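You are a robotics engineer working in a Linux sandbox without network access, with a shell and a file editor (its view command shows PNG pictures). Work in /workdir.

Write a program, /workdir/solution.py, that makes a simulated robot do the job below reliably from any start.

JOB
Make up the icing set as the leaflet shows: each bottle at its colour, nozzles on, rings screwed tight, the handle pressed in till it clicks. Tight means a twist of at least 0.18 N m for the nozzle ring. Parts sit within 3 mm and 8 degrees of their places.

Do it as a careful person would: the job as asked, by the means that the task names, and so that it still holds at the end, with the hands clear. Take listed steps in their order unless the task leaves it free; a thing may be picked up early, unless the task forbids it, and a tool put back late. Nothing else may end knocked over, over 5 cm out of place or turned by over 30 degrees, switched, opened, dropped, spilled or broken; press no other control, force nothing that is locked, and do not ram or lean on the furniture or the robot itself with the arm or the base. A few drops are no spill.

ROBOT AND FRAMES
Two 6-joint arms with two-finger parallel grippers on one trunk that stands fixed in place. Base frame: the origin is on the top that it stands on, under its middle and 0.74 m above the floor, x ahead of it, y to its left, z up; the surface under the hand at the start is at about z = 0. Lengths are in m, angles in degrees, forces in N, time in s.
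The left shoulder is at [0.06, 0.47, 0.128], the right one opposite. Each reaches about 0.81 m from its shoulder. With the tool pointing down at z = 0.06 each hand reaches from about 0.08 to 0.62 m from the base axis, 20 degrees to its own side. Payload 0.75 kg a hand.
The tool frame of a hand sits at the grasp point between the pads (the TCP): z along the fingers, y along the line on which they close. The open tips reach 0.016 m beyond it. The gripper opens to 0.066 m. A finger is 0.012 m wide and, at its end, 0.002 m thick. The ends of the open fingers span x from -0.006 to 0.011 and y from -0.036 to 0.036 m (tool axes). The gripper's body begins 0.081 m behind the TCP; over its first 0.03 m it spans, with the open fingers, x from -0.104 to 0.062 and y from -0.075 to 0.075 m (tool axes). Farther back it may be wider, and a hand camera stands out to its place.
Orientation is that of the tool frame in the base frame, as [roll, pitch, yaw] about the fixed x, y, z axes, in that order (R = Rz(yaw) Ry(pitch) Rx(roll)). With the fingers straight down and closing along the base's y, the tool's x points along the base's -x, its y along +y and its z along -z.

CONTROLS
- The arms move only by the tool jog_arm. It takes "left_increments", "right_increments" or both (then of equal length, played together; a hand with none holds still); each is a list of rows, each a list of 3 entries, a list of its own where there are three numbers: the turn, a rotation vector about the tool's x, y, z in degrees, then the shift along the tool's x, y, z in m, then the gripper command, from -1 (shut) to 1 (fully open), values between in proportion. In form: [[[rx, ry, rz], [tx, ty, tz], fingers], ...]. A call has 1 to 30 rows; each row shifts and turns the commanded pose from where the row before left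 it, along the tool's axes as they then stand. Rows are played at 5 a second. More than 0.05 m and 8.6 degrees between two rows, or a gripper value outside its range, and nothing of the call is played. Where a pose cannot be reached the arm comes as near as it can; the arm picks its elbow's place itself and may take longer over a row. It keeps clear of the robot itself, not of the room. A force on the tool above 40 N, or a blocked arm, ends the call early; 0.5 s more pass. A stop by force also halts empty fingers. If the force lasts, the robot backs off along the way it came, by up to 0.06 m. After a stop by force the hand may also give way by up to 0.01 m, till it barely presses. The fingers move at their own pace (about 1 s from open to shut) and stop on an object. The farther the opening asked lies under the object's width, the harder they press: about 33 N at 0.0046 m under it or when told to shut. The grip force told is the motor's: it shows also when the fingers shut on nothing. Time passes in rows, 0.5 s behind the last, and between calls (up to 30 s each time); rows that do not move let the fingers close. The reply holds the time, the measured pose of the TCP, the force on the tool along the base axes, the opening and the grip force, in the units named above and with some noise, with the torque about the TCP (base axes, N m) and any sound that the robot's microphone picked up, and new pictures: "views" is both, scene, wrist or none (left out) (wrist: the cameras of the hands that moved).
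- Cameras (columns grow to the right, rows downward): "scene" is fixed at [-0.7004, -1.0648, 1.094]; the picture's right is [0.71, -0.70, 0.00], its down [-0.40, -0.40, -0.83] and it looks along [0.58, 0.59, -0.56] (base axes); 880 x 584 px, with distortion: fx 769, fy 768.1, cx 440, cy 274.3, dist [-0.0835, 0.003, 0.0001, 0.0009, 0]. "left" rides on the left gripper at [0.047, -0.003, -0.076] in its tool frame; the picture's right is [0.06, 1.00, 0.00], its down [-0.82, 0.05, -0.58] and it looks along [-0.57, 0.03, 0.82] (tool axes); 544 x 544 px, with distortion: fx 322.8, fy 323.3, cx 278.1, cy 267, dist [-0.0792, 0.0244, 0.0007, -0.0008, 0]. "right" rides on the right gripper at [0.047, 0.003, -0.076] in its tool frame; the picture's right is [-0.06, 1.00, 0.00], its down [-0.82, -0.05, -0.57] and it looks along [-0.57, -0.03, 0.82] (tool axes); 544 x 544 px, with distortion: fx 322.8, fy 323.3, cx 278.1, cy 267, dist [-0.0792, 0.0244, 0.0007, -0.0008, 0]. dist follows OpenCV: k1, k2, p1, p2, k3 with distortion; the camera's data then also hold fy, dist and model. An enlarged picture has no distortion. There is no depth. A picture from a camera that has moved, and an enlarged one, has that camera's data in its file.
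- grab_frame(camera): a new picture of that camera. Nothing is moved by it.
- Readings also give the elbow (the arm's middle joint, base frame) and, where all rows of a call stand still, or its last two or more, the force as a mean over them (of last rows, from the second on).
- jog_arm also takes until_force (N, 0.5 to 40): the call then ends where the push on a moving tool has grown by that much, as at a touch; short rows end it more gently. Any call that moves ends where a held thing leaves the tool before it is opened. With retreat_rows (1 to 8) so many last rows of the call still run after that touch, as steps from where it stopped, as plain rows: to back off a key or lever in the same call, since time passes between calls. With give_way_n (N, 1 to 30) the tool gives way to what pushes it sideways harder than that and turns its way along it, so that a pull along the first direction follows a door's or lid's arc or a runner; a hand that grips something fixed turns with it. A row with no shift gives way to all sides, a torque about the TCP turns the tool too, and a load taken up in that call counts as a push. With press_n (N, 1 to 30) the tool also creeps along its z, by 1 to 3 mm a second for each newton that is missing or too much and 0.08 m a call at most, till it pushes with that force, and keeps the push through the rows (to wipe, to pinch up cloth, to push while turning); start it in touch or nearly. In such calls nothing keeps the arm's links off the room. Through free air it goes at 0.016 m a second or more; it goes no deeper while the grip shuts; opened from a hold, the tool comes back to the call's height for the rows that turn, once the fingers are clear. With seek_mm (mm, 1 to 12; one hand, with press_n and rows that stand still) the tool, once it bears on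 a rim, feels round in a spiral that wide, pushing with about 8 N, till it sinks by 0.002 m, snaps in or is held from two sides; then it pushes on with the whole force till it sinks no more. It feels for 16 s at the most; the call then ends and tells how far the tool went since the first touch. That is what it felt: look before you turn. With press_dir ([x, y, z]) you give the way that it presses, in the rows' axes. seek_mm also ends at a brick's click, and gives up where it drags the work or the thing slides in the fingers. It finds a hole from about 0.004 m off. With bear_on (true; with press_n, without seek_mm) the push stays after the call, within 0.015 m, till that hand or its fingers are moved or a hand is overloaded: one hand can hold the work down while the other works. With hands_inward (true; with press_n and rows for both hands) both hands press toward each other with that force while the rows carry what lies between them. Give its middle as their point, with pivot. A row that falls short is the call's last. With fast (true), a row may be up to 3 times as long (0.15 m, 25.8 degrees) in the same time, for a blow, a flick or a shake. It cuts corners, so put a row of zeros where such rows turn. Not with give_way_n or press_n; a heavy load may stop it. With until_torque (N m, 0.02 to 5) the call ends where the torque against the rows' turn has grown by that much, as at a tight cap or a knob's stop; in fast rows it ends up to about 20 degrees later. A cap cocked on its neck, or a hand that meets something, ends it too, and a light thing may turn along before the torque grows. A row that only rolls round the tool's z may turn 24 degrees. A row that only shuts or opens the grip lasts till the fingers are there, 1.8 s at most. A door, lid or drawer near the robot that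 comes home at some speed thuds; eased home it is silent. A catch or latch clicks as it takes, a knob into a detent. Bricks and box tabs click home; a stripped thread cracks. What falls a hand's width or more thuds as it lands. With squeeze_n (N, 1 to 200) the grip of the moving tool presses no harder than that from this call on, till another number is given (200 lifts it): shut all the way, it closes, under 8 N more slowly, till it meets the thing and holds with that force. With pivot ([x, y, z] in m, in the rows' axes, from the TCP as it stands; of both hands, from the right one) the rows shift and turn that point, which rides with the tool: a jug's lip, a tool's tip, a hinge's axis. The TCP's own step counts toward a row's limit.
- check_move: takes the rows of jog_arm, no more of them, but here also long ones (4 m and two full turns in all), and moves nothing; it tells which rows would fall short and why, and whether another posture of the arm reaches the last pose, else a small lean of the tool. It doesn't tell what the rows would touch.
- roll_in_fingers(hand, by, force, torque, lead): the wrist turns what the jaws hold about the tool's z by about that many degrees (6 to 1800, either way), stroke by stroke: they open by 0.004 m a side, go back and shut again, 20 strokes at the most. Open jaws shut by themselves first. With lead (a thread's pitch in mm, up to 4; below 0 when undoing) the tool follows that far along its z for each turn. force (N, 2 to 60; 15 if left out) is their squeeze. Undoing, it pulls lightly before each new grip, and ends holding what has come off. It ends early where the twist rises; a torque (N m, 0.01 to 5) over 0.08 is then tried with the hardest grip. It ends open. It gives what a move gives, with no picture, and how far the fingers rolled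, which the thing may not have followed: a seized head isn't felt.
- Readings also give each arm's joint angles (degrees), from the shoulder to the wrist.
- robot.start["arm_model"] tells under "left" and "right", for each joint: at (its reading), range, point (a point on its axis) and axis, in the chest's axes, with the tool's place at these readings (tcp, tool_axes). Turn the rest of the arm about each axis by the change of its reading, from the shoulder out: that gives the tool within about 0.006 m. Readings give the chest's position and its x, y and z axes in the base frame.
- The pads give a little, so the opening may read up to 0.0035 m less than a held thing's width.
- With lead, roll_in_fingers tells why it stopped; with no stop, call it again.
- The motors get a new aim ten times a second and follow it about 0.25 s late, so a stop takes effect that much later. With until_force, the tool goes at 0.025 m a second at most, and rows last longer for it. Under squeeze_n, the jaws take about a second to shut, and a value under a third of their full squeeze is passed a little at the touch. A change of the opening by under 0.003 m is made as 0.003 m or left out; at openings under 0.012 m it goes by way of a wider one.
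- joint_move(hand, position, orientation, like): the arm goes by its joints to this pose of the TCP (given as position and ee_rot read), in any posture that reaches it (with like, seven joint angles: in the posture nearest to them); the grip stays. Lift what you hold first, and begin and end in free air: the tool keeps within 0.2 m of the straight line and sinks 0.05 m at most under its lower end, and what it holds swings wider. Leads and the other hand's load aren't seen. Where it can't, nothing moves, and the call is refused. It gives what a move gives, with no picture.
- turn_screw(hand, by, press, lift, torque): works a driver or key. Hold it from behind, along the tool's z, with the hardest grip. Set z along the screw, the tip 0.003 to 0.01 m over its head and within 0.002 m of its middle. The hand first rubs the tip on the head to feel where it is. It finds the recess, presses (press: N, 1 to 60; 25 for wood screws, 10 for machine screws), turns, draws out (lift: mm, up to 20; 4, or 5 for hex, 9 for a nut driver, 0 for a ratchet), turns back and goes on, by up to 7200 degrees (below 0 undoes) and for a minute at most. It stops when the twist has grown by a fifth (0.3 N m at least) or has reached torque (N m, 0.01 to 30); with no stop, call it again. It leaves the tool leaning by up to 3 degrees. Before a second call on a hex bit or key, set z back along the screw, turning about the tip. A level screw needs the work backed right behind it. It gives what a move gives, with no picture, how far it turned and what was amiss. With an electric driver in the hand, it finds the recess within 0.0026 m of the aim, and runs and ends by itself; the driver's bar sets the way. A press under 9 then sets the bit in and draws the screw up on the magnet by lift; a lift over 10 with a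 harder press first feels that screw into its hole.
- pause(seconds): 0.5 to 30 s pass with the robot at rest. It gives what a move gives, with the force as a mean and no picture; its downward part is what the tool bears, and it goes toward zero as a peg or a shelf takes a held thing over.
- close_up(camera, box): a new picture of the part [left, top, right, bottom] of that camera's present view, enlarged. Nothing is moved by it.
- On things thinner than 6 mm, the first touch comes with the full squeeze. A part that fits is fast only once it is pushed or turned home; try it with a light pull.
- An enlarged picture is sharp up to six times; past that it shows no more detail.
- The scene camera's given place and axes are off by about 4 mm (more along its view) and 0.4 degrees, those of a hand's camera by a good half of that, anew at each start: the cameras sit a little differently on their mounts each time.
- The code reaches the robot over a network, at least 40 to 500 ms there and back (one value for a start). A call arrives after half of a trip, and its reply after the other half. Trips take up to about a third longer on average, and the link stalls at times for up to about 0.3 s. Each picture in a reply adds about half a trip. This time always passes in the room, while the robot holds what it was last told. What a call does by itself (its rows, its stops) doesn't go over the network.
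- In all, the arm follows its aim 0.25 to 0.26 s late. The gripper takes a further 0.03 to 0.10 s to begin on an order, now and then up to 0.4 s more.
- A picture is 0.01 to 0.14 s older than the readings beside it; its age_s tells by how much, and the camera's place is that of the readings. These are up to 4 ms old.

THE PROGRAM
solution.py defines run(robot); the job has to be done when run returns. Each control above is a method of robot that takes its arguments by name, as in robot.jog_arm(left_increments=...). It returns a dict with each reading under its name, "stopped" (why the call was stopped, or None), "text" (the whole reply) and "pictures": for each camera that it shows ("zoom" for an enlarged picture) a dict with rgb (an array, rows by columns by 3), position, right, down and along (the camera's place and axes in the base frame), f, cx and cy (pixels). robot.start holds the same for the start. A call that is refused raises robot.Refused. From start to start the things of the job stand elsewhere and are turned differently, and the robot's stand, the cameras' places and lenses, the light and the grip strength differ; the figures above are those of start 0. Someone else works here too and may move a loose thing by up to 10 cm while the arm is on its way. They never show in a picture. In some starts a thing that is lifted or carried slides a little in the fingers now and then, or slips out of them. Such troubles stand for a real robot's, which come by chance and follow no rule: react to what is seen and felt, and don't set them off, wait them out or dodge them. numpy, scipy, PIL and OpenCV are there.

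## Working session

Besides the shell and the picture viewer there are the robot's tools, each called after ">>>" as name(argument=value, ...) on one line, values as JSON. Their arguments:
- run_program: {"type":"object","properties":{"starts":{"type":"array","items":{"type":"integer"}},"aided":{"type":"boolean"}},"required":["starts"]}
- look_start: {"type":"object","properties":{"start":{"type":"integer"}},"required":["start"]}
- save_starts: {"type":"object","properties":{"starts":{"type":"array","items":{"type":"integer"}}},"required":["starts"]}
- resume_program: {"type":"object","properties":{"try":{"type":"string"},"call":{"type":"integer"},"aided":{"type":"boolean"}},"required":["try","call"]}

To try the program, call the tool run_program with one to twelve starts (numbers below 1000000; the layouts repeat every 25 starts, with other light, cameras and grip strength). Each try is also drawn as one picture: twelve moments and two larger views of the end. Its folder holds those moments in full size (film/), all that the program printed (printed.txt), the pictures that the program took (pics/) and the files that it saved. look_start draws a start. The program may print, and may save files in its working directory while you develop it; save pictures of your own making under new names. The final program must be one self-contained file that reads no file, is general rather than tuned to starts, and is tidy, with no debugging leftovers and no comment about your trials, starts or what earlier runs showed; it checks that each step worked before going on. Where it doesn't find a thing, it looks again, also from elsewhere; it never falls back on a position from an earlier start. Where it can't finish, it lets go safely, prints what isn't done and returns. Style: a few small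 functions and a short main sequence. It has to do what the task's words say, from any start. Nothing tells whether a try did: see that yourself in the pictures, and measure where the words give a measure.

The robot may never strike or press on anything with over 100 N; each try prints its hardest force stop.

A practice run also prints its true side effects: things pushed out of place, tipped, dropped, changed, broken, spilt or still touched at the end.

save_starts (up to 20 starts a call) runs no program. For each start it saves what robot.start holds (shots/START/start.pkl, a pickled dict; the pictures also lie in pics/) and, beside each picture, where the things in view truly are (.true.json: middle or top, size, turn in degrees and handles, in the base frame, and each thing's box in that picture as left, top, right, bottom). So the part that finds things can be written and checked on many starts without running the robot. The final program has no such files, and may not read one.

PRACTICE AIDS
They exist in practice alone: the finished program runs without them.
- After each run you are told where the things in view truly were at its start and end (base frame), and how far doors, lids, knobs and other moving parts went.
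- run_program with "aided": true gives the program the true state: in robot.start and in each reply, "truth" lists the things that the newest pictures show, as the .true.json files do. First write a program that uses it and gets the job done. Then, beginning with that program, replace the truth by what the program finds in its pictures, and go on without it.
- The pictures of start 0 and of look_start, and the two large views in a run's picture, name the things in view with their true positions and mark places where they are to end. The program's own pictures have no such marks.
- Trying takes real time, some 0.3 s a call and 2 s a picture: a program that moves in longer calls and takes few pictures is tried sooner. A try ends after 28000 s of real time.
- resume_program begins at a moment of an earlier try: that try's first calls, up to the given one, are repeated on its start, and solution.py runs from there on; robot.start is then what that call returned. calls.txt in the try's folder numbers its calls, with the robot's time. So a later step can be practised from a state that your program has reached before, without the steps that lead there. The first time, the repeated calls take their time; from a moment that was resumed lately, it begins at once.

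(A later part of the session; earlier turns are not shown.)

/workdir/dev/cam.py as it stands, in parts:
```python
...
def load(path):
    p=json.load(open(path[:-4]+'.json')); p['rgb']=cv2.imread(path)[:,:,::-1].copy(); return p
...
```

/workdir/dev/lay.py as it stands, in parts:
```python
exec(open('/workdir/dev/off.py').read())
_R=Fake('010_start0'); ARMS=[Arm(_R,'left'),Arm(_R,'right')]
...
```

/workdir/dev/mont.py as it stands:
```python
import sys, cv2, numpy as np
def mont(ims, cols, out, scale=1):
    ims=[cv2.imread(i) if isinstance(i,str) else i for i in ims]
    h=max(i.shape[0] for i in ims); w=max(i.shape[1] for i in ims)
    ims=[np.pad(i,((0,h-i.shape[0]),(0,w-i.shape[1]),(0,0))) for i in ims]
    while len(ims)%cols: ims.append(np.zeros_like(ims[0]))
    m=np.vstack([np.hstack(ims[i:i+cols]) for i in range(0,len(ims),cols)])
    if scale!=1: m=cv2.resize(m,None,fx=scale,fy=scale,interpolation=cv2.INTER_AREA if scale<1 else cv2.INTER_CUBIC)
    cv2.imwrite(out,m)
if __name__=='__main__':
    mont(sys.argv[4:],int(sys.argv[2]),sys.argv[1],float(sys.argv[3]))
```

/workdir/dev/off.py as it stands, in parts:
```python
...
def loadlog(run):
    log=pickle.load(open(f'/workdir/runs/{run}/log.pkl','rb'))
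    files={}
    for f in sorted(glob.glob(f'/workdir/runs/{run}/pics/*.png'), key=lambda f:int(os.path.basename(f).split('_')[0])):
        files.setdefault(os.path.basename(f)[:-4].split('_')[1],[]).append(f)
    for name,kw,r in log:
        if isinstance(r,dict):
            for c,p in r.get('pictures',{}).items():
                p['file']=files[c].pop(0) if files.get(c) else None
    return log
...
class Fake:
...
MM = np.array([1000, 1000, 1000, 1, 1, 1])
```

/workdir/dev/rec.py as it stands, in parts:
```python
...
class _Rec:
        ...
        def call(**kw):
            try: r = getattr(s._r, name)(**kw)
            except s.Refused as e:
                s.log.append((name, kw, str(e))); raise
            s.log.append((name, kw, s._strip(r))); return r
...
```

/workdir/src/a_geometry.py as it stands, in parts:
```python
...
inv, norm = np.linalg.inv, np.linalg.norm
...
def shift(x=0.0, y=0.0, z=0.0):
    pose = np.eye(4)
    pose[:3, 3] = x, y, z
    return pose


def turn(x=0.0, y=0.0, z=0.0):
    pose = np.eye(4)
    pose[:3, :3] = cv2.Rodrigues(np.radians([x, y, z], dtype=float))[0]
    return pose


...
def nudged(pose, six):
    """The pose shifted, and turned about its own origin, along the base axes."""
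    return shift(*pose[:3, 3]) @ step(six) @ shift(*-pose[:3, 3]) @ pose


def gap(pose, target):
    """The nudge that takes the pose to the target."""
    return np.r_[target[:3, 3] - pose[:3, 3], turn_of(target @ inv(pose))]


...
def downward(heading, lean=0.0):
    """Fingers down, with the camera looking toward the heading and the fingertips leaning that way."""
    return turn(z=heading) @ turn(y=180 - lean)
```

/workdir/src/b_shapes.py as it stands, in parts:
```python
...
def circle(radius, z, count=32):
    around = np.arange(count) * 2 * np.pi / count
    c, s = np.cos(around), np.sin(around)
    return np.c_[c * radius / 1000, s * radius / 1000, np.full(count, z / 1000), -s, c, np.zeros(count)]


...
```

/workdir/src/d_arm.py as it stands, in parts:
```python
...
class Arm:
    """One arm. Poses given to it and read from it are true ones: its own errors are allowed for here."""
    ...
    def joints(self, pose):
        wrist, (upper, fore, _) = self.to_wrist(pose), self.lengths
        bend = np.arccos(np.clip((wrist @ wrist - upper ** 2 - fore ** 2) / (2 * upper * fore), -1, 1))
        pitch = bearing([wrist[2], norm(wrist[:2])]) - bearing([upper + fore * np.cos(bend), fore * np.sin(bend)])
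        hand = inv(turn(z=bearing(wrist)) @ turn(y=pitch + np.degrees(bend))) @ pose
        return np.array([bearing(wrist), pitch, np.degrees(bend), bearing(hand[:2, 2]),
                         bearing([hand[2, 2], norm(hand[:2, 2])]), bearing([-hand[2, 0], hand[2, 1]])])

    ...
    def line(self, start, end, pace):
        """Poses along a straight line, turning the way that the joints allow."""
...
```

```bash
cd /workdir && sed -n 1,62p runs/012_start2/notes.txt | cut -c1-170; grep -v settle runs/012_start2/notes.txt | sed -n '34,100p' | cut -c1-190
```

```text
[55] calibration 14 0.446
[55] find bottle [np.float64(1.26)]
[55] find bottle [np.float64(1.24)]
[55] find bottle [np.float64(1.31), np.float64(0.91)]
[55] find bottle [np.float64(1.31)]
[55] find ring [np.float64(1.4), np.float64(1.36), np.float64(1.31), np.float64(1.3), np.float64(0.73)]
[55] find handle [np.float64(1.27)]
[55] find block []
[55] find nozzle [np.float64(1.12), np.float64(1.09), np.float64(1.09), np.float64(1.07)]
[55] STATE survey
[55]   travel 0.026 [34.3 29.8 21.1]
[57]  take yellow bottle left 30 0.795 [-0.7  0.2  0.1  0.  -0.2 -1. ]
[60]    settle [-1.2  1.7 -6.5] [ 0.8  0.4 -0.2]
[61]    settle [-0.2  0.5 -0.5] [0.1 0.  0.1]
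[62]    settle [-0.6  0.3  0.5] [-0.1  0.3  0. ]
[63]    settle [-0.1 -0.1  1. ] [-0.2  0.1 -0. ]
[64]    settle [ 1.8 -0.2  2.1] [-0.  -0.7 -0.1]
[66]  width 44.4 18.7 [ 0.  -0.9  1.5 -0.3  0.1  0.2]
[67]   travel 0.0206 [39.1  2.4 14. ]
[69]  in hand 0.551 [ 3.1  0.1  1.1 -0.3  5.2  0.1]
[69]  caddy 0.779 86 [-0.8  0.1  0.1 -0.  -0.  -0.1]
[70]    settle [ 1.2 -1.6 18.8] [-1.7 -0.7  0.4]
[71]    settle [ 0.6 -0.6  8.7] [-0.2 -0.2 -0.3]
[72]    settle [-0.2 -0.1  8.1] [ 0.   0.1 -0.2]
[73]    settle [-0.2 -0.1  8.1] [ 0.   0.1 -0.2]
[74]    settle [ 0.8 -1.2  8.1] [-0.1 -0.2  0.5]
[76]  in hand 0.51 [-0.5 -0.8 -0.7  0.6 -1.9 -0.3]
[76]  truth [([0.382, -0.088, 0.087], 89.0, 5, [0.035, 0.138])]
[77]  down [ -0.6   1.1 -15.1   1.5   0.7  -0.2] [0.3, 1.0, 5.6] None None
[78]  down [ -0.6   1.2 -10.5   1.4   0.9  -0.2] [0.8, 0.4, 5.2] None None
[79]  in hand 0.521 [-0.2 -0.1 -1.2  0.2  1.4 -0.1]
[82]  truth [([0.382, -0.092, 0.061], 91.0, 0, [0.012, 0.111])]
[82]   travel 0.0208 [29.  11.5 14.6]
[84]  take green bottle left 20 0.848 [-0.1  0.1 -0.   0.  -0.2  0.3]
[87]    settle [-2.3  2.2 -6.2] [ 0.9  0.4 -0.3]
[88]    settle [0.  0.2 0.8] [-0.1  0.2  0.1]
[89]  width 44.8 16.9 [ 0.3  1.   1.5 -0.   0.1  0.3]
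[90]   travel 0.03 [33.2  8.5 18. ]
[92]  in hand 0.308 [ 5.3  0.3 -3.4  0.   2.5  0. ]
[92]  caddy 0.687 67 [ 0.3 -0.3  0.  -0.   0.   0.2]
[93]    settle [ -1.3  14.4 -30.4] [ 4.   1.6 -0.1]
[94]    settle [ -0.8  12.8 -29.8] [ 4.   0.7 -0.3]
[95]    settle [ -0.7  11.3 -30. ] [ 3.9 -0.1 -0.3]
[96]    settle [ -0.8  11.1 -29.9] [ 3.9 -0.1 -0.1]
[97]    settle [ -0.8  11.  -29.9] [ 3.9 -0.1 -0.1]
[99]  in hand 0.254 [ 1.   0.7 -3.4 -0.8 -2.3  0.4]
[99]  truth [([0.278, -0.097, 0.084], 176.0, 13, [0.03, 0.137])]
[100]  down [ -0.8   8.3 -65.2   4.2   0.2  -0.2] [-3.7, 6.3, -1.9] stopped in row 3 (left hand): the force on the tool passed its limit at 40 N (the readings are from af
[101]  down [  1.4  21.4 -56.9   8.2   2.1  -0.7] [6.7, -20.4, 28.3] None None
[102]  in hand 0.316 [ 8.7  0.5 -1.5  0.   9.4  0.1]
[105]  truth [([0.277, -0.112, 0.064], 179.0, 63, [0.021, 0.107])]
[105]   travel 0.03 [27.8 21.  24.9]
[106]   travel 0.0268 [ 36.3 -44.5  19.7]
[108]  take pink bottle right 10 0.925 [ 0.5 -0.4  0.3 -0.1 -0.3  0.2]
[111]    settle [ 1.9 -0.4  1.4] [-0.2 -0.1 -0.3]
[112]    settle [1.9 0.4 2. ] [ 0.1 -0.2  0.1]
[113]    settle [ 0.1 -0.1  0.9] [-0.  -0.1  0.2]
[114]  width 44.4 18.7 [ 0.6 -0.4  1.3  0.1 -0.4  0.1]
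[115]   travel 0.03 [ 39.8 -19.3  22. ]
[117]  in hand 0.682 [-0.7  0.5  1.4 -0.1  0.4 -0.2]
[117]  caddy 0.881 84 [0.4 0.2 0.1 0.  0.  0.1]
[118]    settle [ 0.9  1.2 10.6] [ 0.7 -0.2 -0.1]
[105]  truth [([0.277, -0.112, 0.064], 179.0, 63, [0.021, 0.107])]
[105]   travel 0.03 [27.8 21.  24.9]
[106]   travel 0.0268 [ 36.3 -44.5  19.7]
[108]  take pink bottle right 10 0.925 [ 0.5 -0.4  0.3 -0.1 -0.3  0.2]
[114]  width 44.4 18.7 [ 0.6 -0.4  1.3  0.1 -0.4  0.1]
[115]   travel 0.03 [ 39.8 -19.3  22. ]
[117]  in hand 0.682 [-0.7  0.5  1.4 -0.1  0.4 -0.2]
[117]  caddy 0.881 84 [0.4 0.2 0.1 0.  0.  0.1]
[124]  in hand 0.757 [-0.8 -0.2 -0.4 -0.2 -1.1 -0.4]
[124]  truth [([0.382, 0.011, 0.08], -90.0, 1, [0.031, 0.13])]
[125]  down [-0.7 -1.4 -3.6 -0.7  1.2 -0.1] [9.1, 12.7, 8.9] None None
[126]  down [-0.6 -1.3 -3.5 -1.1  1.4 -0.1] [7.7, 9.6, 10.4] None None
[127]  in hand 0.618 [ 1.   0.3 -1.  -0.5  1.1 -0.1]
[130]  truth [([0.383, 0.013, 0.061], -90.0, 0, [0.012, 0.111])]
[130]   travel 0.0203 [ 30.5 -10.3  14.2]
[132]  take blue bottle right 0 0.893 [-0.5  0.2  1.  -0.1  0.1 -0.3]
[141]  width 44.4 18.9 [ 0.6 -0.   2.2  0.1 -0.1  0.3]
[142]   travel 0.03 [33.7 -7.2 22. ]
[144]  in hand 0.751 [ 1.1  0.2  4.8  0.1  1.8 -0.1]
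[144]  caddy 0.887 53 [ 0.4  0.7  0.   0.   0.  -0.4]
[151]  in hand 0.739 [-0.1 -0.2  0.3  0.2  0.  -0.2]
[151]  truth [([0.279, 0.012, 0.083], -90.0, 0, [0.033, 0.132])]
[152]  down [-0.5 -0.5 -4.5 -0.5  0.8 -0.3] [2.8, 7.1, 5.9] None None
[153]  down [-0.5 -0.5 -4.6 -0.7  0.9 -0.3] [3.2, 7.4, 11.8] None None
[154]  in hand 0.69 [ 0.9  0.  -0.1 -0.2  0.9 -0.1]
[157]  truth [([0.279, 0.013, 0.061], -90.0, 0, [0.012, 0.111])]
[158] STATE bottles
[158]   travel 0.0293 [21.8  5.8 14.7]
[160]  take nozzle right 0 0.797 [ 0.7 -0.2  0.4 -0.1 -0.   0.8]
[169]  width 16.8 17.9 [-0.1  1.1  2.   0.3 -0.2 -0. ]
[170]   travel 0.0201 [30.1 -1.9 14.7]
[172]  in hand 0.62 [ 0.2  0.2 -0.5  0.2  1.4 -0. ]
[172]  caddy 0.855 76 [ 0.2  0.1  0.   0.  -0.   0.2]
[179]  in hand 0.539 [ 0.   0.2 -1.5  0.  -0.5 -0. ]
[179]  truth [([0.381, -0.093, 0.124], 90.0, 2, [0.108, 0.141])]
[180]  down [ 0.1  0.2 -4.9 -0.7  0.4 -0. ] [9.5, 11.4, 7.0] None None
[181]  down [-0.1 -0.  -4.6 -0.8  0.6 -0. ] [7.5, 9.3, 8.8] None None
[182]  in hand 0.547 [ 0.1 -0.1 -1.6  0.   1.2  0. ]
[185]  truth [([0.382, -0.092, 0.119], 90.0, 0, [0.103, 0.135])]
[185]   travel 0.0223 [21.6 -0.1 16.8]
[188]  take nozzle right 20 0.789 [-0.2 -0.5  0.5  0.  -0.   0.3]
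[197]  width 16.8 18.4 [-1.3 -0.2  1.  -0.2  0.1  0.8]
[198]   travel 0.0242 [18.9 -2.  14.7]
[200]  in hand 0.63 [ 0.1  0.5 -0.9  0.1  1.2 -0.1]
[200]  caddy 0.855 145 [ 0.   0.1  0.  -0.   0.  -0. ]
[207]  in hand 0.642 [ 0.2 -0.4 -0.2  0.1 -0.3 -0. ]
[207]  truth [([0.382, -0.092, 0.119], 90.0, 0, [0.103, 0.135]), ([0.278, -0.092, 0.126], 99.0, 2, [0.109, 0.142])]
[208]  down [-0.9 -1.4 -9.5 -1.1  0.5  0.2] [1.9, 1.6, 4.6] None None
[209]  down [-1.2 -1.5 -6.3 -1.2  0.6  0.2] [0.7, -0.3, 4.4] None None
[210]  in hand 0.654 [-0.2 -0.  -0.2  0.1 -0.2 -0. ]
[213]  truth [([0.382, -0.092, 0.119], 90.0, 0, [0.103, 0.135]), ([0.28, -0.026, 0.048], -135.0, 105, [0.03, 0.065])]
[213]   travel 0.03 [ 28.1 -30.8  25.8]
[214]   travel 0.0223 [28.5 26.7 18.6]
[216]  take nozzle left 10 0.704 [-0.7 -0.7  0.1 -0.1  0.  -0.1]
[225]  width 17.2 18.6 [ 0.2 -0.8  1.3 -0.1 -0.2  0. ]
[226]   travel 0.0257 [34.3  5.9 14.7]
[228]  in hand 0.598 [ 0.2  0.  -1.9 -0.1 -0.1  0. ]
[228]  caddy 0.904 115 [-0.4 -0.3 -0.   0.  -0.   0.1]
[235]  in hand 0.637 [-0.4  0.   0.8  0.1  0.1 -0. ]
[235]  truth [([0.382, -0.092, 0.119], 90.0, 0, [0.103, 0.135]), ([0.28, -0.026, 0.048], -135.0, 105, [0.03, 0.065]), ([0.382, 0.012, 0.123], 70.0, 1, [0.107, 0.139])]
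[236]  down [-1.2  1.6 -6.7  0.5  0.3 -0.1] [10.1, -13.9, 10.4] None None
[237]  down [-1.4  1.9 -6.6  0.8  0.4 -0. ] [7.0, -11.0, 11.1] None None
[238]  in hand 0.62 [ 0.2  0.1  0.1  0.  -0.  -0. ]
[241]  truth [([0.382, -0.092, 0.119], 90.0, 0, [0.103, 0.135]), ([0.28, -0.026, 0.048], -135.0, 105, [0.03, 0.065]), ([0.383, 0.011, 0.119], 69.0, 0, [0.103, 0.135])]
[241]   travel 0.03 [35.5 13.4 12. ]
[243]  take nozzle left 0 0.705 [-1.   0.2  0.2  0.  -0.   1. ]
[248]  width 16.8 18.2 [ 0.9  0.5  0.3  0.  -0.1  0.2]
```

```bash
cd /workdir && cat > dev/show.py <<'EOF'
# show.py run cols scale call...
exec(open('/workdir/dev/off.py').read())
log=loadlog(sys.argv[1]); ims=[]
for c in sys.argv[4:]:
    for p in log[int(c)][2]['pictures'].values():
        im=cv2.imread(p['file']); cv2.putText(im,c,(5,535),0,.7,(255,255,255),2); ims.append(im)
mont(ims,int(sys.argv[2]),'/tmp/m.png',float(sys.argv[3]))
EOF
python3 dev/show.py 012_start2 4 0.85 57 69 84 92 117 144 151 154 160 172 179 200; python3 - <<'EOF'
import pickle
L=pickle.load(open('/workdir/runs/012_start2/log.pkl','rb'))
for i in (89,90,91,100): print(i,L[i][2]['text'][:700].replace('\n',' | '),'\n')
print(L[100][2].keys())
EOF
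```

```text
89 time_s: 181.8 | left_position: [0.3926, 0.2792, 0.0604] | left_ee_rot: [-178.8, 20.6, -176.4] | left_wrist_force: [2.8, -2.1, 6.6] | left_mean force: [1.57, -1.61, 4.7] | left_torque: [0.15, 0.36, 0.13] | left_width: 0.0448 | left_gripper_force: 16.9 | left_joint angles: [36.1, 4.2, 0.0, 121.6, -19.4, 39.0, 53.0] | left_elbow: [0.1259, 0.4218, 0.4231] | right_position: [0.279, -0.4704, 0.2957] | right_ee_rot: [179.6, -0.4, -179.8] | right_wrist_force: [-0.8, 0.4, -5.5] | right_mean force: [-0.93, 0.42, -5.75] | right_torque: [-0.13, -0.29, -0.01] | right_width: 0.066 | right_gripper_force: 0.0 | right_joint angles: [-0.4, -24.7, 0.0, 101.2, 0.4, 104.0, -0.6] | right_elbow: [-0.011, -0.469, 0.4251] | left joints allow a turn abou 

90 time_s: 184.2 | left_position: [0.3899, 0.2802, 0.106] | left_ee_rot: [-179.1, 19.7, -176.3] | left_wrist_force: [4.8, -3.3, 1.5] | left_torque: [0.27, 0.18, 0.01] | left_width: 0.0248 | left_gripper_force: 19.3 | left_joint angles: [36.0, -0.6, 0.0, 117.2, -15.7, 48.5, 48.4] | left_elbow: [0.1061, 0.4371, 0.4289] | right_position: [0.279, -0.4706, 0.2957] | right_ee_rot: [179.8, -0.4, -179.8] | right_wrist_force: [0.9, -1.0, 0.8] | right_torque: [0.12, -0.03, 0.05] | right_width: 0.066 | right_gripper_force: 0.1 | right_joint angles: [-0.4, -24.7, 0.0, 101.2, 0.2, 104.0, -0.6] | right_elbow: [-0.0109, -0.47, 0.4249] | left joints allow a turn about the tool's z of: [220.0, -120.0] | chest position: [0.0001, -0.0001, 0.128] | ch 

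91 time_s: 189.1 | left_position: [0.2773, -0.098, 0.1435] | left_ee_rot: [179.7, 23.2, 91.8] | left_wrist_force: [7.6, -20.3, 17.9] | left_torque: [0.21, 0.07, -0.02] | left_width: 0.0248 | left_gripper_force: 18.7 | left_joint angles: [66.4, 38.7, 0.0, 50.9, 8.7, 68.8, -23.3] | left_elbow: [0.154, 0.2549, 0.3249] | right_position: [0.279, -0.4707, 0.2957] | right_ee_rot: [179.8, -0.4, -179.8] | right_wrist_force: [1.6, -1.0, 0.3] | right_torque: [0.07, 0.0, 0.08] | right_width: 0.066 | right_gripper_force: 0.0 | right_joint angles: [-0.3, -24.7, 0.0, 101.2, 0.2, 104.0, -0.6] | right_elbow: [-0.0109, -0.47, 0.4249] | left joints allow a turn about the tool's z of: [150.0, -190.0] | chest position: [0.0001, -0.0001, 0.128] | chest  

100 time_s: 199.1 | left_position: [0.2768, -0.1032, 0.1323] | left_ee_rot: [-179.2, 27.4, 92.2] | left_wrist_force: [-3.7, 6.3, -1.9] | left_torque: [-0.23, -0.17, 0.05] | left_width: 0.0248 | left_gripper_force: 19.5 | left_joint angles: [65.8, 37.0, 0.0, 57.2, 12.2, 60.9, -25.8] | left_elbow: [0.153, 0.2619, 0.3321] | right_position: [0.279, -0.4706, 0.2957] | right_ee_rot: [179.8, -0.4, -179.8] | right_wrist_force: [1.6, -0.4, 1.0] | right_torque: [0.13, -0.02, 0.02] | right_width: 0.066 | right_gripper_force: 0.2 | right_joint angles: [-0.3, -24.7, 0.0, 101.2, 0.2, 104.0, -0.6] | right_elbow: [-0.0109, -0.47, 0.4249] | left joints allow a turn about the tool's z of: [150.0, -200.0] | chest position: [0.0001, -0.0001, 0.128] | c 

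dict_keys(['stopped', 'text', 'time_s', 'left_position', 'left_ee_rot', 'left_wrist_force', 'left_torque', 'left_width', 'left_gripper_force', 'left_joint angles', 'left_elbow', 'right_position', 'right_ee_rot', 'right_wrist_force', 'right_torque', 'right_width', 'right_gripper_force', 'right_joint angles', 'right_elbow', "left joints allow a turn about the tool's z of", 'chest position', 'chest axes', 'stops so far', 'stopped in row 3 (left hand)', 'truth', 'pictures'])
```

View /tmp/m.png

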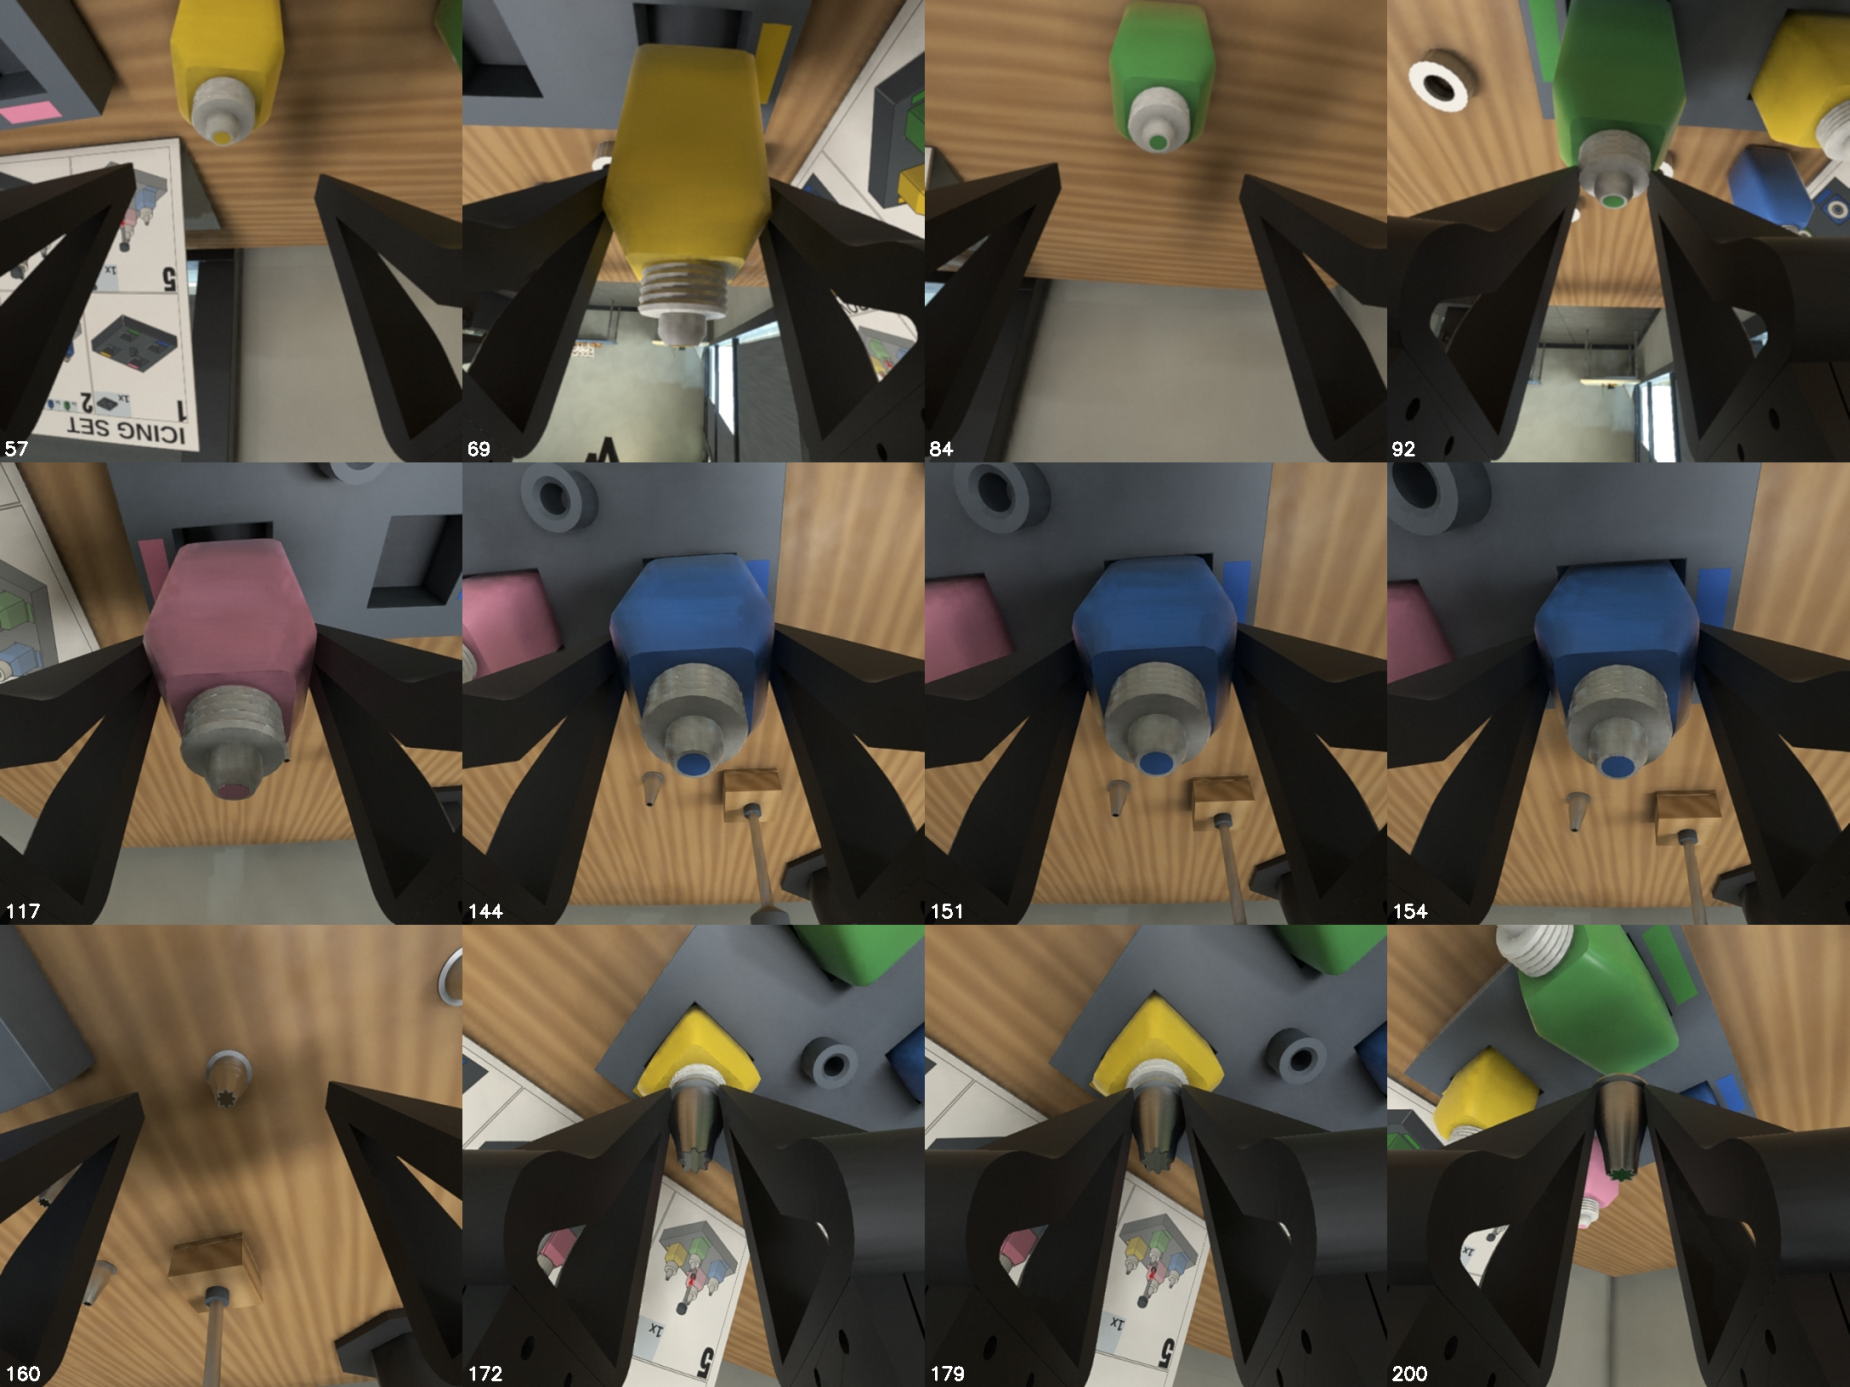

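```bash
cd /workdir && cat > dev/lag.py <<'EOF'
exec(open('/workdir/dev/off.py').read())
np.set_printoptions(precision=2)
def lags(run):
    R=Fake(run); out={}
    for k in ('left','right'):
        a=Arm(R,k); aim=a.reading; q=a.joints(aim); rows=[]; band=np.array([.15,.65,.42,.1,.2,.1]); sim=q.copy()
        for i,(name,kw,r) in enumerate(R.log[1:],1):
            if name=='jog_arm' and k+'_increments' in kw:
                if r['stopped']: break
                for t,d,g in kw[k+'_increments']:
                    aim=aim@shift(*d)@turn(*t); q=a.joints(aim); sim=np.clip(sim,q-band,q+band)
                a.reply=r; rows.append(np.r_[i,(q-sim)/band,q-a.joints(a.reading),q,a.width])
        out[k]=np.array(rows)
    return out
if __name__=='__main__':
    img=np.full((900,1800,3),255,np.uint8)
    for n,run in enumerate(sys.argv[1:]):
        for k,X in lags(run).items():
            F=X[X[:,-1]>.05]; res=[]
            for j in range(6):
                A=np.c_[F[:,1+j],np.ones(len(F))]; c=np.linalg.lstsq(A,F[:,7+j],rcond=None)[0]; res.append([*c,(A@c-F[:,7+j]).std()])
                if n==0:
                    for x in X: cv2.circle(img,(int(150+300*j+100*x[1+j]+np.random.randn()*8),int((225 if k=='left' else 675)-x[7+j]*150)),2,(0,0,255) if .04<x[-1]<.05 else (0,0,0),-1)
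            res=np.array(res); print(run,k[0],'band',res[:,0],'bias',res[:,1],'sd',res[:,2])
    for y in (225,675): cv2.line(img,(0,y),(1800,y),(200,200,200))
    cv2.imwrite('/tmp/m.png',img)
EOF
python3 dev/lag.py 012_start6 012_start2 010_start{0,1,3,11,17,21}
```

```text
012_start6 l band [0.06 0.62 0.23 0.   0.13 0.17] bias [-0.17 -0.39  0.09  0.24 -0.09 -0.38] sd [0.32 0.5  0.69 0.49 0.44 0.43]
012_start6 r band [0.01 0.59 0.31 0.05 0.14 0.21] bias [ 0.16 -0.18 -0.17 -0.31 -0.09  0.26] sd [0.28 0.46 0.52 0.36 0.35 0.3 ]
012_start2 l band [-0.22  0.52  0.45  0.06  0.22  0.16] bias [-0.12 -0.1  -0.04  0.1   0.02  0.01] sd [0.3  0.49 0.45 0.47 0.31 0.4 ]
012_start2 r band [-0.04  0.43  0.4  -0.    0.22  0.16] bias [-0.04 -0.48 -0.43  0.05  0.18  0.1 ] sd [0.29 0.4  0.64 0.37 0.36 0.31]
010_start0 l band [-0.26  0.49  0.34 -0.16  0.09  0.55] bias [-0.12 -0.12 -0.26  0.1   0.11 -0.18] sd [0.54 0.5  0.71 0.53 0.45 0.45]
010_start0 r band [-0.26  0.45  0.28 -0.12  0.06  0.4 ] bias [ 0.28 -0.32 -0.05 -0.18 -0.07  0.31] sd [0.42 0.37 0.53 0.45 0.27 0.47]
010_start1 l band [-0.22  0.35  0.39 -0.05  0.11  0.5 ] bias [-0.09  0.11 -0.5   0.13  0.19 -0.31] sd [0.56 0.4  0.36 0.51 0.21 0.43]
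010_start1 r band [-0.09  0.53  0.4  -0.03  0.19  0.27] bias [ 0.   -0.31 -0.18  0.04  0.    0.19] sd [0.32 0.24 0.22 0.41 0.13 0.28]
010_start3 l band [-0.25  0.66  0.7  -0.2   0.15  0.44] bias [-0.04 -0.08 -0.49  0.02  0.25 -0.12] sd [0.43 0.33 0.44 0.55 0.37 0.36]
010_start3 r band [-0.4   0.5   0.34 -0.03  0.16  0.28] bias [ 0.26 -0.22 -0.17 -0.03 -0.04  0.38] sd [0.56 0.49 0.55 0.62 0.34 0.67]
010_start11 l band [-0.21  0.55  0.28 -0.16  0.19  0.45] bias [-0.07 -0.36  0.01  0.01 -0.08 -0.23] sd [0.36 0.44 0.6  0.48 0.35 0.29]
010_start11 r band [-0.22  0.38  0.36 -0.17  0.19  0.25] bias [ 0.4  -0.24 -0.11 -0.28 -0.    0.34] sd [0.47 0.48 0.56 0.41 0.32 0.43]
010_start17 l band [-0.    0.3   0.15 -0.08  0.2   0.38] bias [ 0.14 -0.19 -0.25 -0.28  0.06  0.11] sd [0.3  0.34 0.46 0.43 0.29 0.3 ]
010_start17 r band [-0.34  0.44  0.66  0.01  0.18  0.32] bias [ 0.26 -0.06 -0.15 -0.28 -0.02  0.31] sd [0.61 0.56 0.6  0.62 0.41 0.65]
010_start21 l band [-0.15  0.65  0.45 -0.06  0.21  0.42] bias [-0.1  -0.37 -0.09  0.11  0.04 -0.25] sd [0.4  0.49 0.53 0.43 0.32 0.33]
010_start21 r band [-0.21  0.44  0.53 -0.06  0.31  0.36] bias [ 0.27 -0.05 -0.22 -0.25 -0.09  0.33] sd [0.51 0.4  0.52 0.47 0.33 0.47]
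```

View /tmp/m.png

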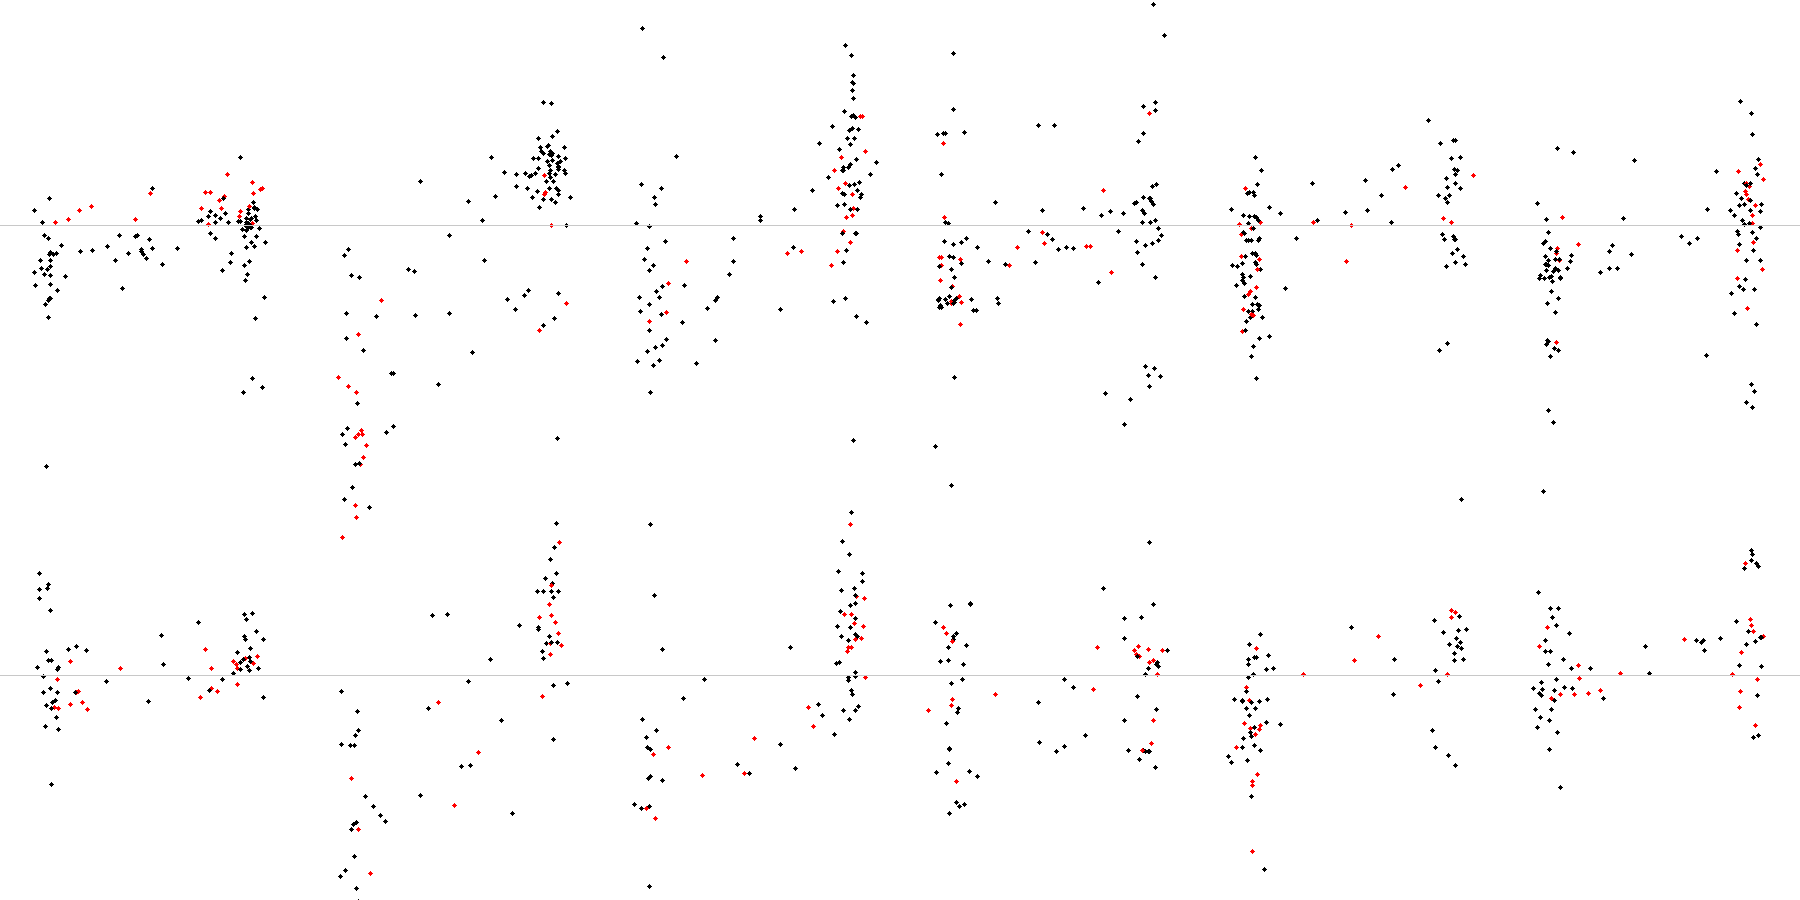

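```bash
cd /workdir && cat > dev/lag.py <<'EOF'
exec(open('/workdir/dev/off.py').read())
np.set_printoptions(precision=2)
img=np.full((900,1800,3),255,np.uint8)
for n,run in enumerate(sys.argv[1:]):
    R=Fake(run)
    for k in ('left','right'):
        a=Arm(R,k); aim=A0=a.reading; q=a.joints(aim); rows=[]; band=np.array([.15,.65,.42,.1,.2,.2]); sim=q.copy()
        for i,(name,kw,r) in enumerate(R.log[1:],1):
            if name=='jog_arm' and k+'_increments' in kw:
                if r['stopped']: break
                for t,d,g in kw[k+'_increments']:
                    aim=aim@shift(*d)@turn(*t); q=a.joints(aim); sim=np.clip(sim,q-band,q+band)
                a.reply=r; rows.append((i,(q-sim)/band,aim,a.joints(a.reading),a.reply[k+'_gripper_force']))
        F=[r for r in rows if r[4]<3]
        lag=lambda x,r:a.joints(nudged(A0,x[:6]/MM)@inv(A0)@r[2])-r[3]
        f=lambda x:np.concatenate([lag(x,r)-x[6:12]*r[1] for r in F])
        s=least_squares(f,np.zeros(12),loss='soft_l1',f_scale=.1); x=s.x
        print(run,k[0],'E',x[:6].round(1),'to down',gap(A0,downward(0))[3:].round(1),'band',x[6:],'mad',np.median(abs(s.fun.reshape(-1,6)),0))
        if n==0:
            for r in rows:
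                for j in range(6): cv2.circle(img,(int(150+300*j+100*r[1][j]+np.random.randn()*8),int((225 if k=='left' else 675)-lag(x,r)[j]*150)),2,(0,0,255) if r[4]>3 else (0,0,0),-1)
for y in (225,675): cv2.line(img,(0,y),(1800,y),(200,200,200))
cv2.imwrite('/tmp/m.png',cv2.resize(img,None,fx=.7,fy=.7,interpolation=cv2.INTER_AREA))
EOF
python3 dev/lag.py 012_start6 012_start2 010_start{0,1,3,11}
```

```text
012_start6 l E [ 1.   0.5  3.9 -0.5 -0.4 -0.1] to down [-0.7 -0.5  0.1] band [0.13 0.16 0.21 0.08 0.18 0.14] mad [0.09 0.17 0.36 0.11 0.19 0.13]
012_start6 r E [ 0.  -0.3  3.2  0.6 -0.1 -0. ] to down [ 0.7 -0.4 -0.4] band [0.1  0.41 0.11 0.13 0.19 0.13] mad [0.08 0.37 0.42 0.17 0.16 0.14]
012_start2 l E [ 0.   0.3  4.6 -0.7 -0.5  0. ] to down [-0.8 -0.6  0.2] band [-0.03  0.23  0.23  0.14  0.22  0.11] mad [0.07 0.23 0.25 0.15 0.16 0.11]
012_start2 r E [-1.3 -0.3  0.1  0.  -0.3  0.2] to down [ 0.7 -0.6 -0.3] band [ 0.07 -0.14  0.45  0.02  0.19  0.17] mad [0.12 0.32 0.39 0.13 0.14 0.13]
010_start0 l E [ 0.8 -0.2  5.7 -0.7 -0.7 -0. ] to down [-0.8 -0.6  0.3] band [-0.07  0.29  0.17  0.11  0.11  0.41] mad [0.12 0.26 0.57 0.09 0.19 0.19]
010_start0 r E [ 0.5 -0.3  5.   0.7 -0.5 -0.1] to down [ 0.7 -0.5 -0.3] band [-0.    0.04  0.18  0.14  0.04  0.24] mad [0.09 0.39 0.33 0.11 0.12 0.25]
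010_start1 l E [-0.3  0.3  5.9 -0.7 -0.5  0. ] to down [-0.9 -0.6  0.3] band [0.01 0.27 0.27 0.18 0.05 0.22] mad [0.09 0.5  0.25 0.14 0.13 0.08]
010_start1 r E [ 0.1 -0.5  1.9  0.2 -0.4  0.1] to down [ 0.6 -0.7 -0.1] band [0.01 0.52 0.43 0.11 0.2  0.21] mad [0.1  0.61 0.16 0.15 0.09 0.09]
010_start3 l E [ 0.3 -0.6  3.9 -0.7 -0.5  0. ] to down [-0.9 -0.5  0.2] band [-0.01  0.32  0.81  0.02  0.14  0.23] mad [0.09 0.22 0.18 0.16 0.08 0.14]
010_start3 r E [ 0.6 -0.2  7.3  0.8 -0.7 -0.1] to down [ 0.7 -0.6 -0.3] band [-0.05  0.11  0.37  0.15  0.1   0.12] mad [0.15 0.63 0.34 0.06 0.14 0.22]
010_start11 l E [ 0.2  0.4  4.5 -0.5 -0.6 -0.1] to down [-0.7 -0.6  0.2] band [-0.03  0.23  0.37  0.06  0.18  0.29] mad [0.09 0.35 0.44 0.07 0.16 0.08]
010_start11 r E [ 1.4 -0.8  5.5  0.8 -0.4 -0.1] to down [ 0.8 -0.3 -0.1] band [-0.01  0.11  0.49  0.01  0.09  0.09] mad [0.07 0.3  0.36 0.08 0.09 0.11]
```

View /tmp/m.png

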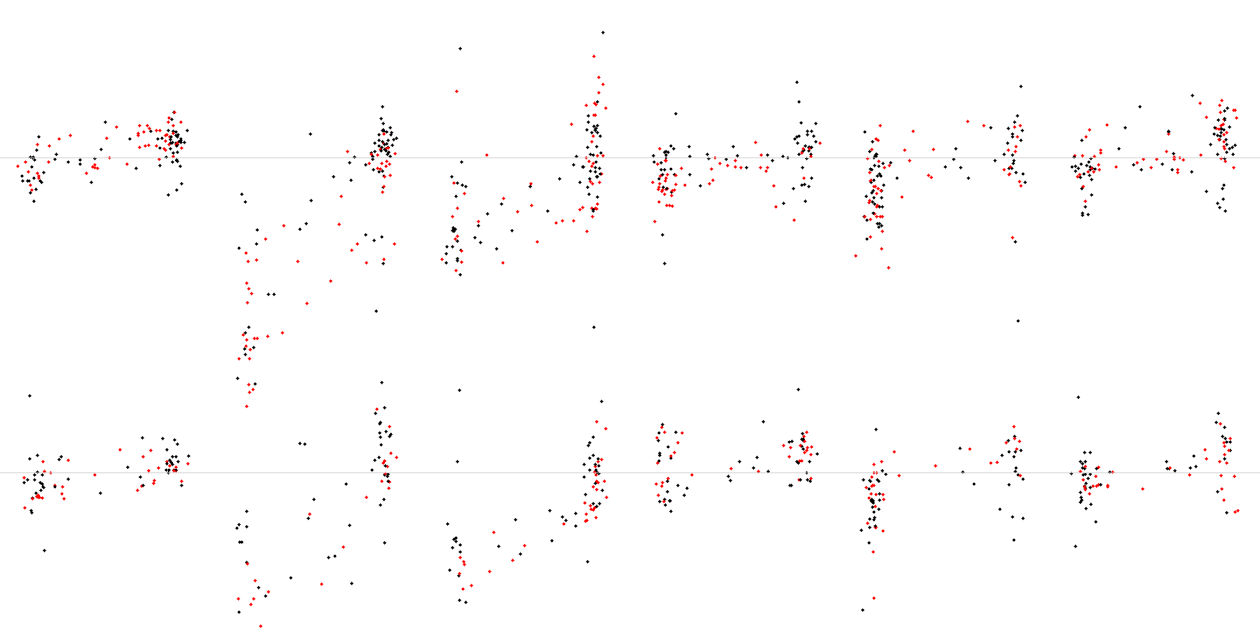

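```bash
cd /workdir && ls && ls src dev runs && wc -l src/*
```

```text
__pycache__
dev
pics
runs
shots
solution.py
src
start0
dev:
a1.py
a10.py
a2.py
a3.py
a4.py
a5.py
a6.py
a7.py
a8.py
a9.py
base0.py
build.sh
cal.pkl
cal2.pkl
cam.py
kin.py
lag.py
lay.py
layouts.png
layouts.py
m.png
mont.py
off.py
rec.py
shape0.py
show.py
truth.json
truth.py
vis0.py
x_1.py
x_grip.py
x_survey.py

runs:
003_start9
004_start9
005_start1
006_start0
007_start12
007_start37
008_start12
008_start37
009_start12
010_start0
010_start1
010_start11
010_start17
010_start21
010_start3
011_start0
012_start2
012_start6

src:
a_geometry.py
b_shapes.py
c_view.py
d_arm.py
e_finding.py
f_planning.py
g_bench.py
h_handling.py
   74 src/a_geometry.py
  119 src/b_shapes.py
  125 src/c_view.py
  152 src/d_arm.py
  120 src/e_finding.py
   81 src/f_planning.py
   57 src/g_bench.py
   57 src/h_handling.py
  785 total
```

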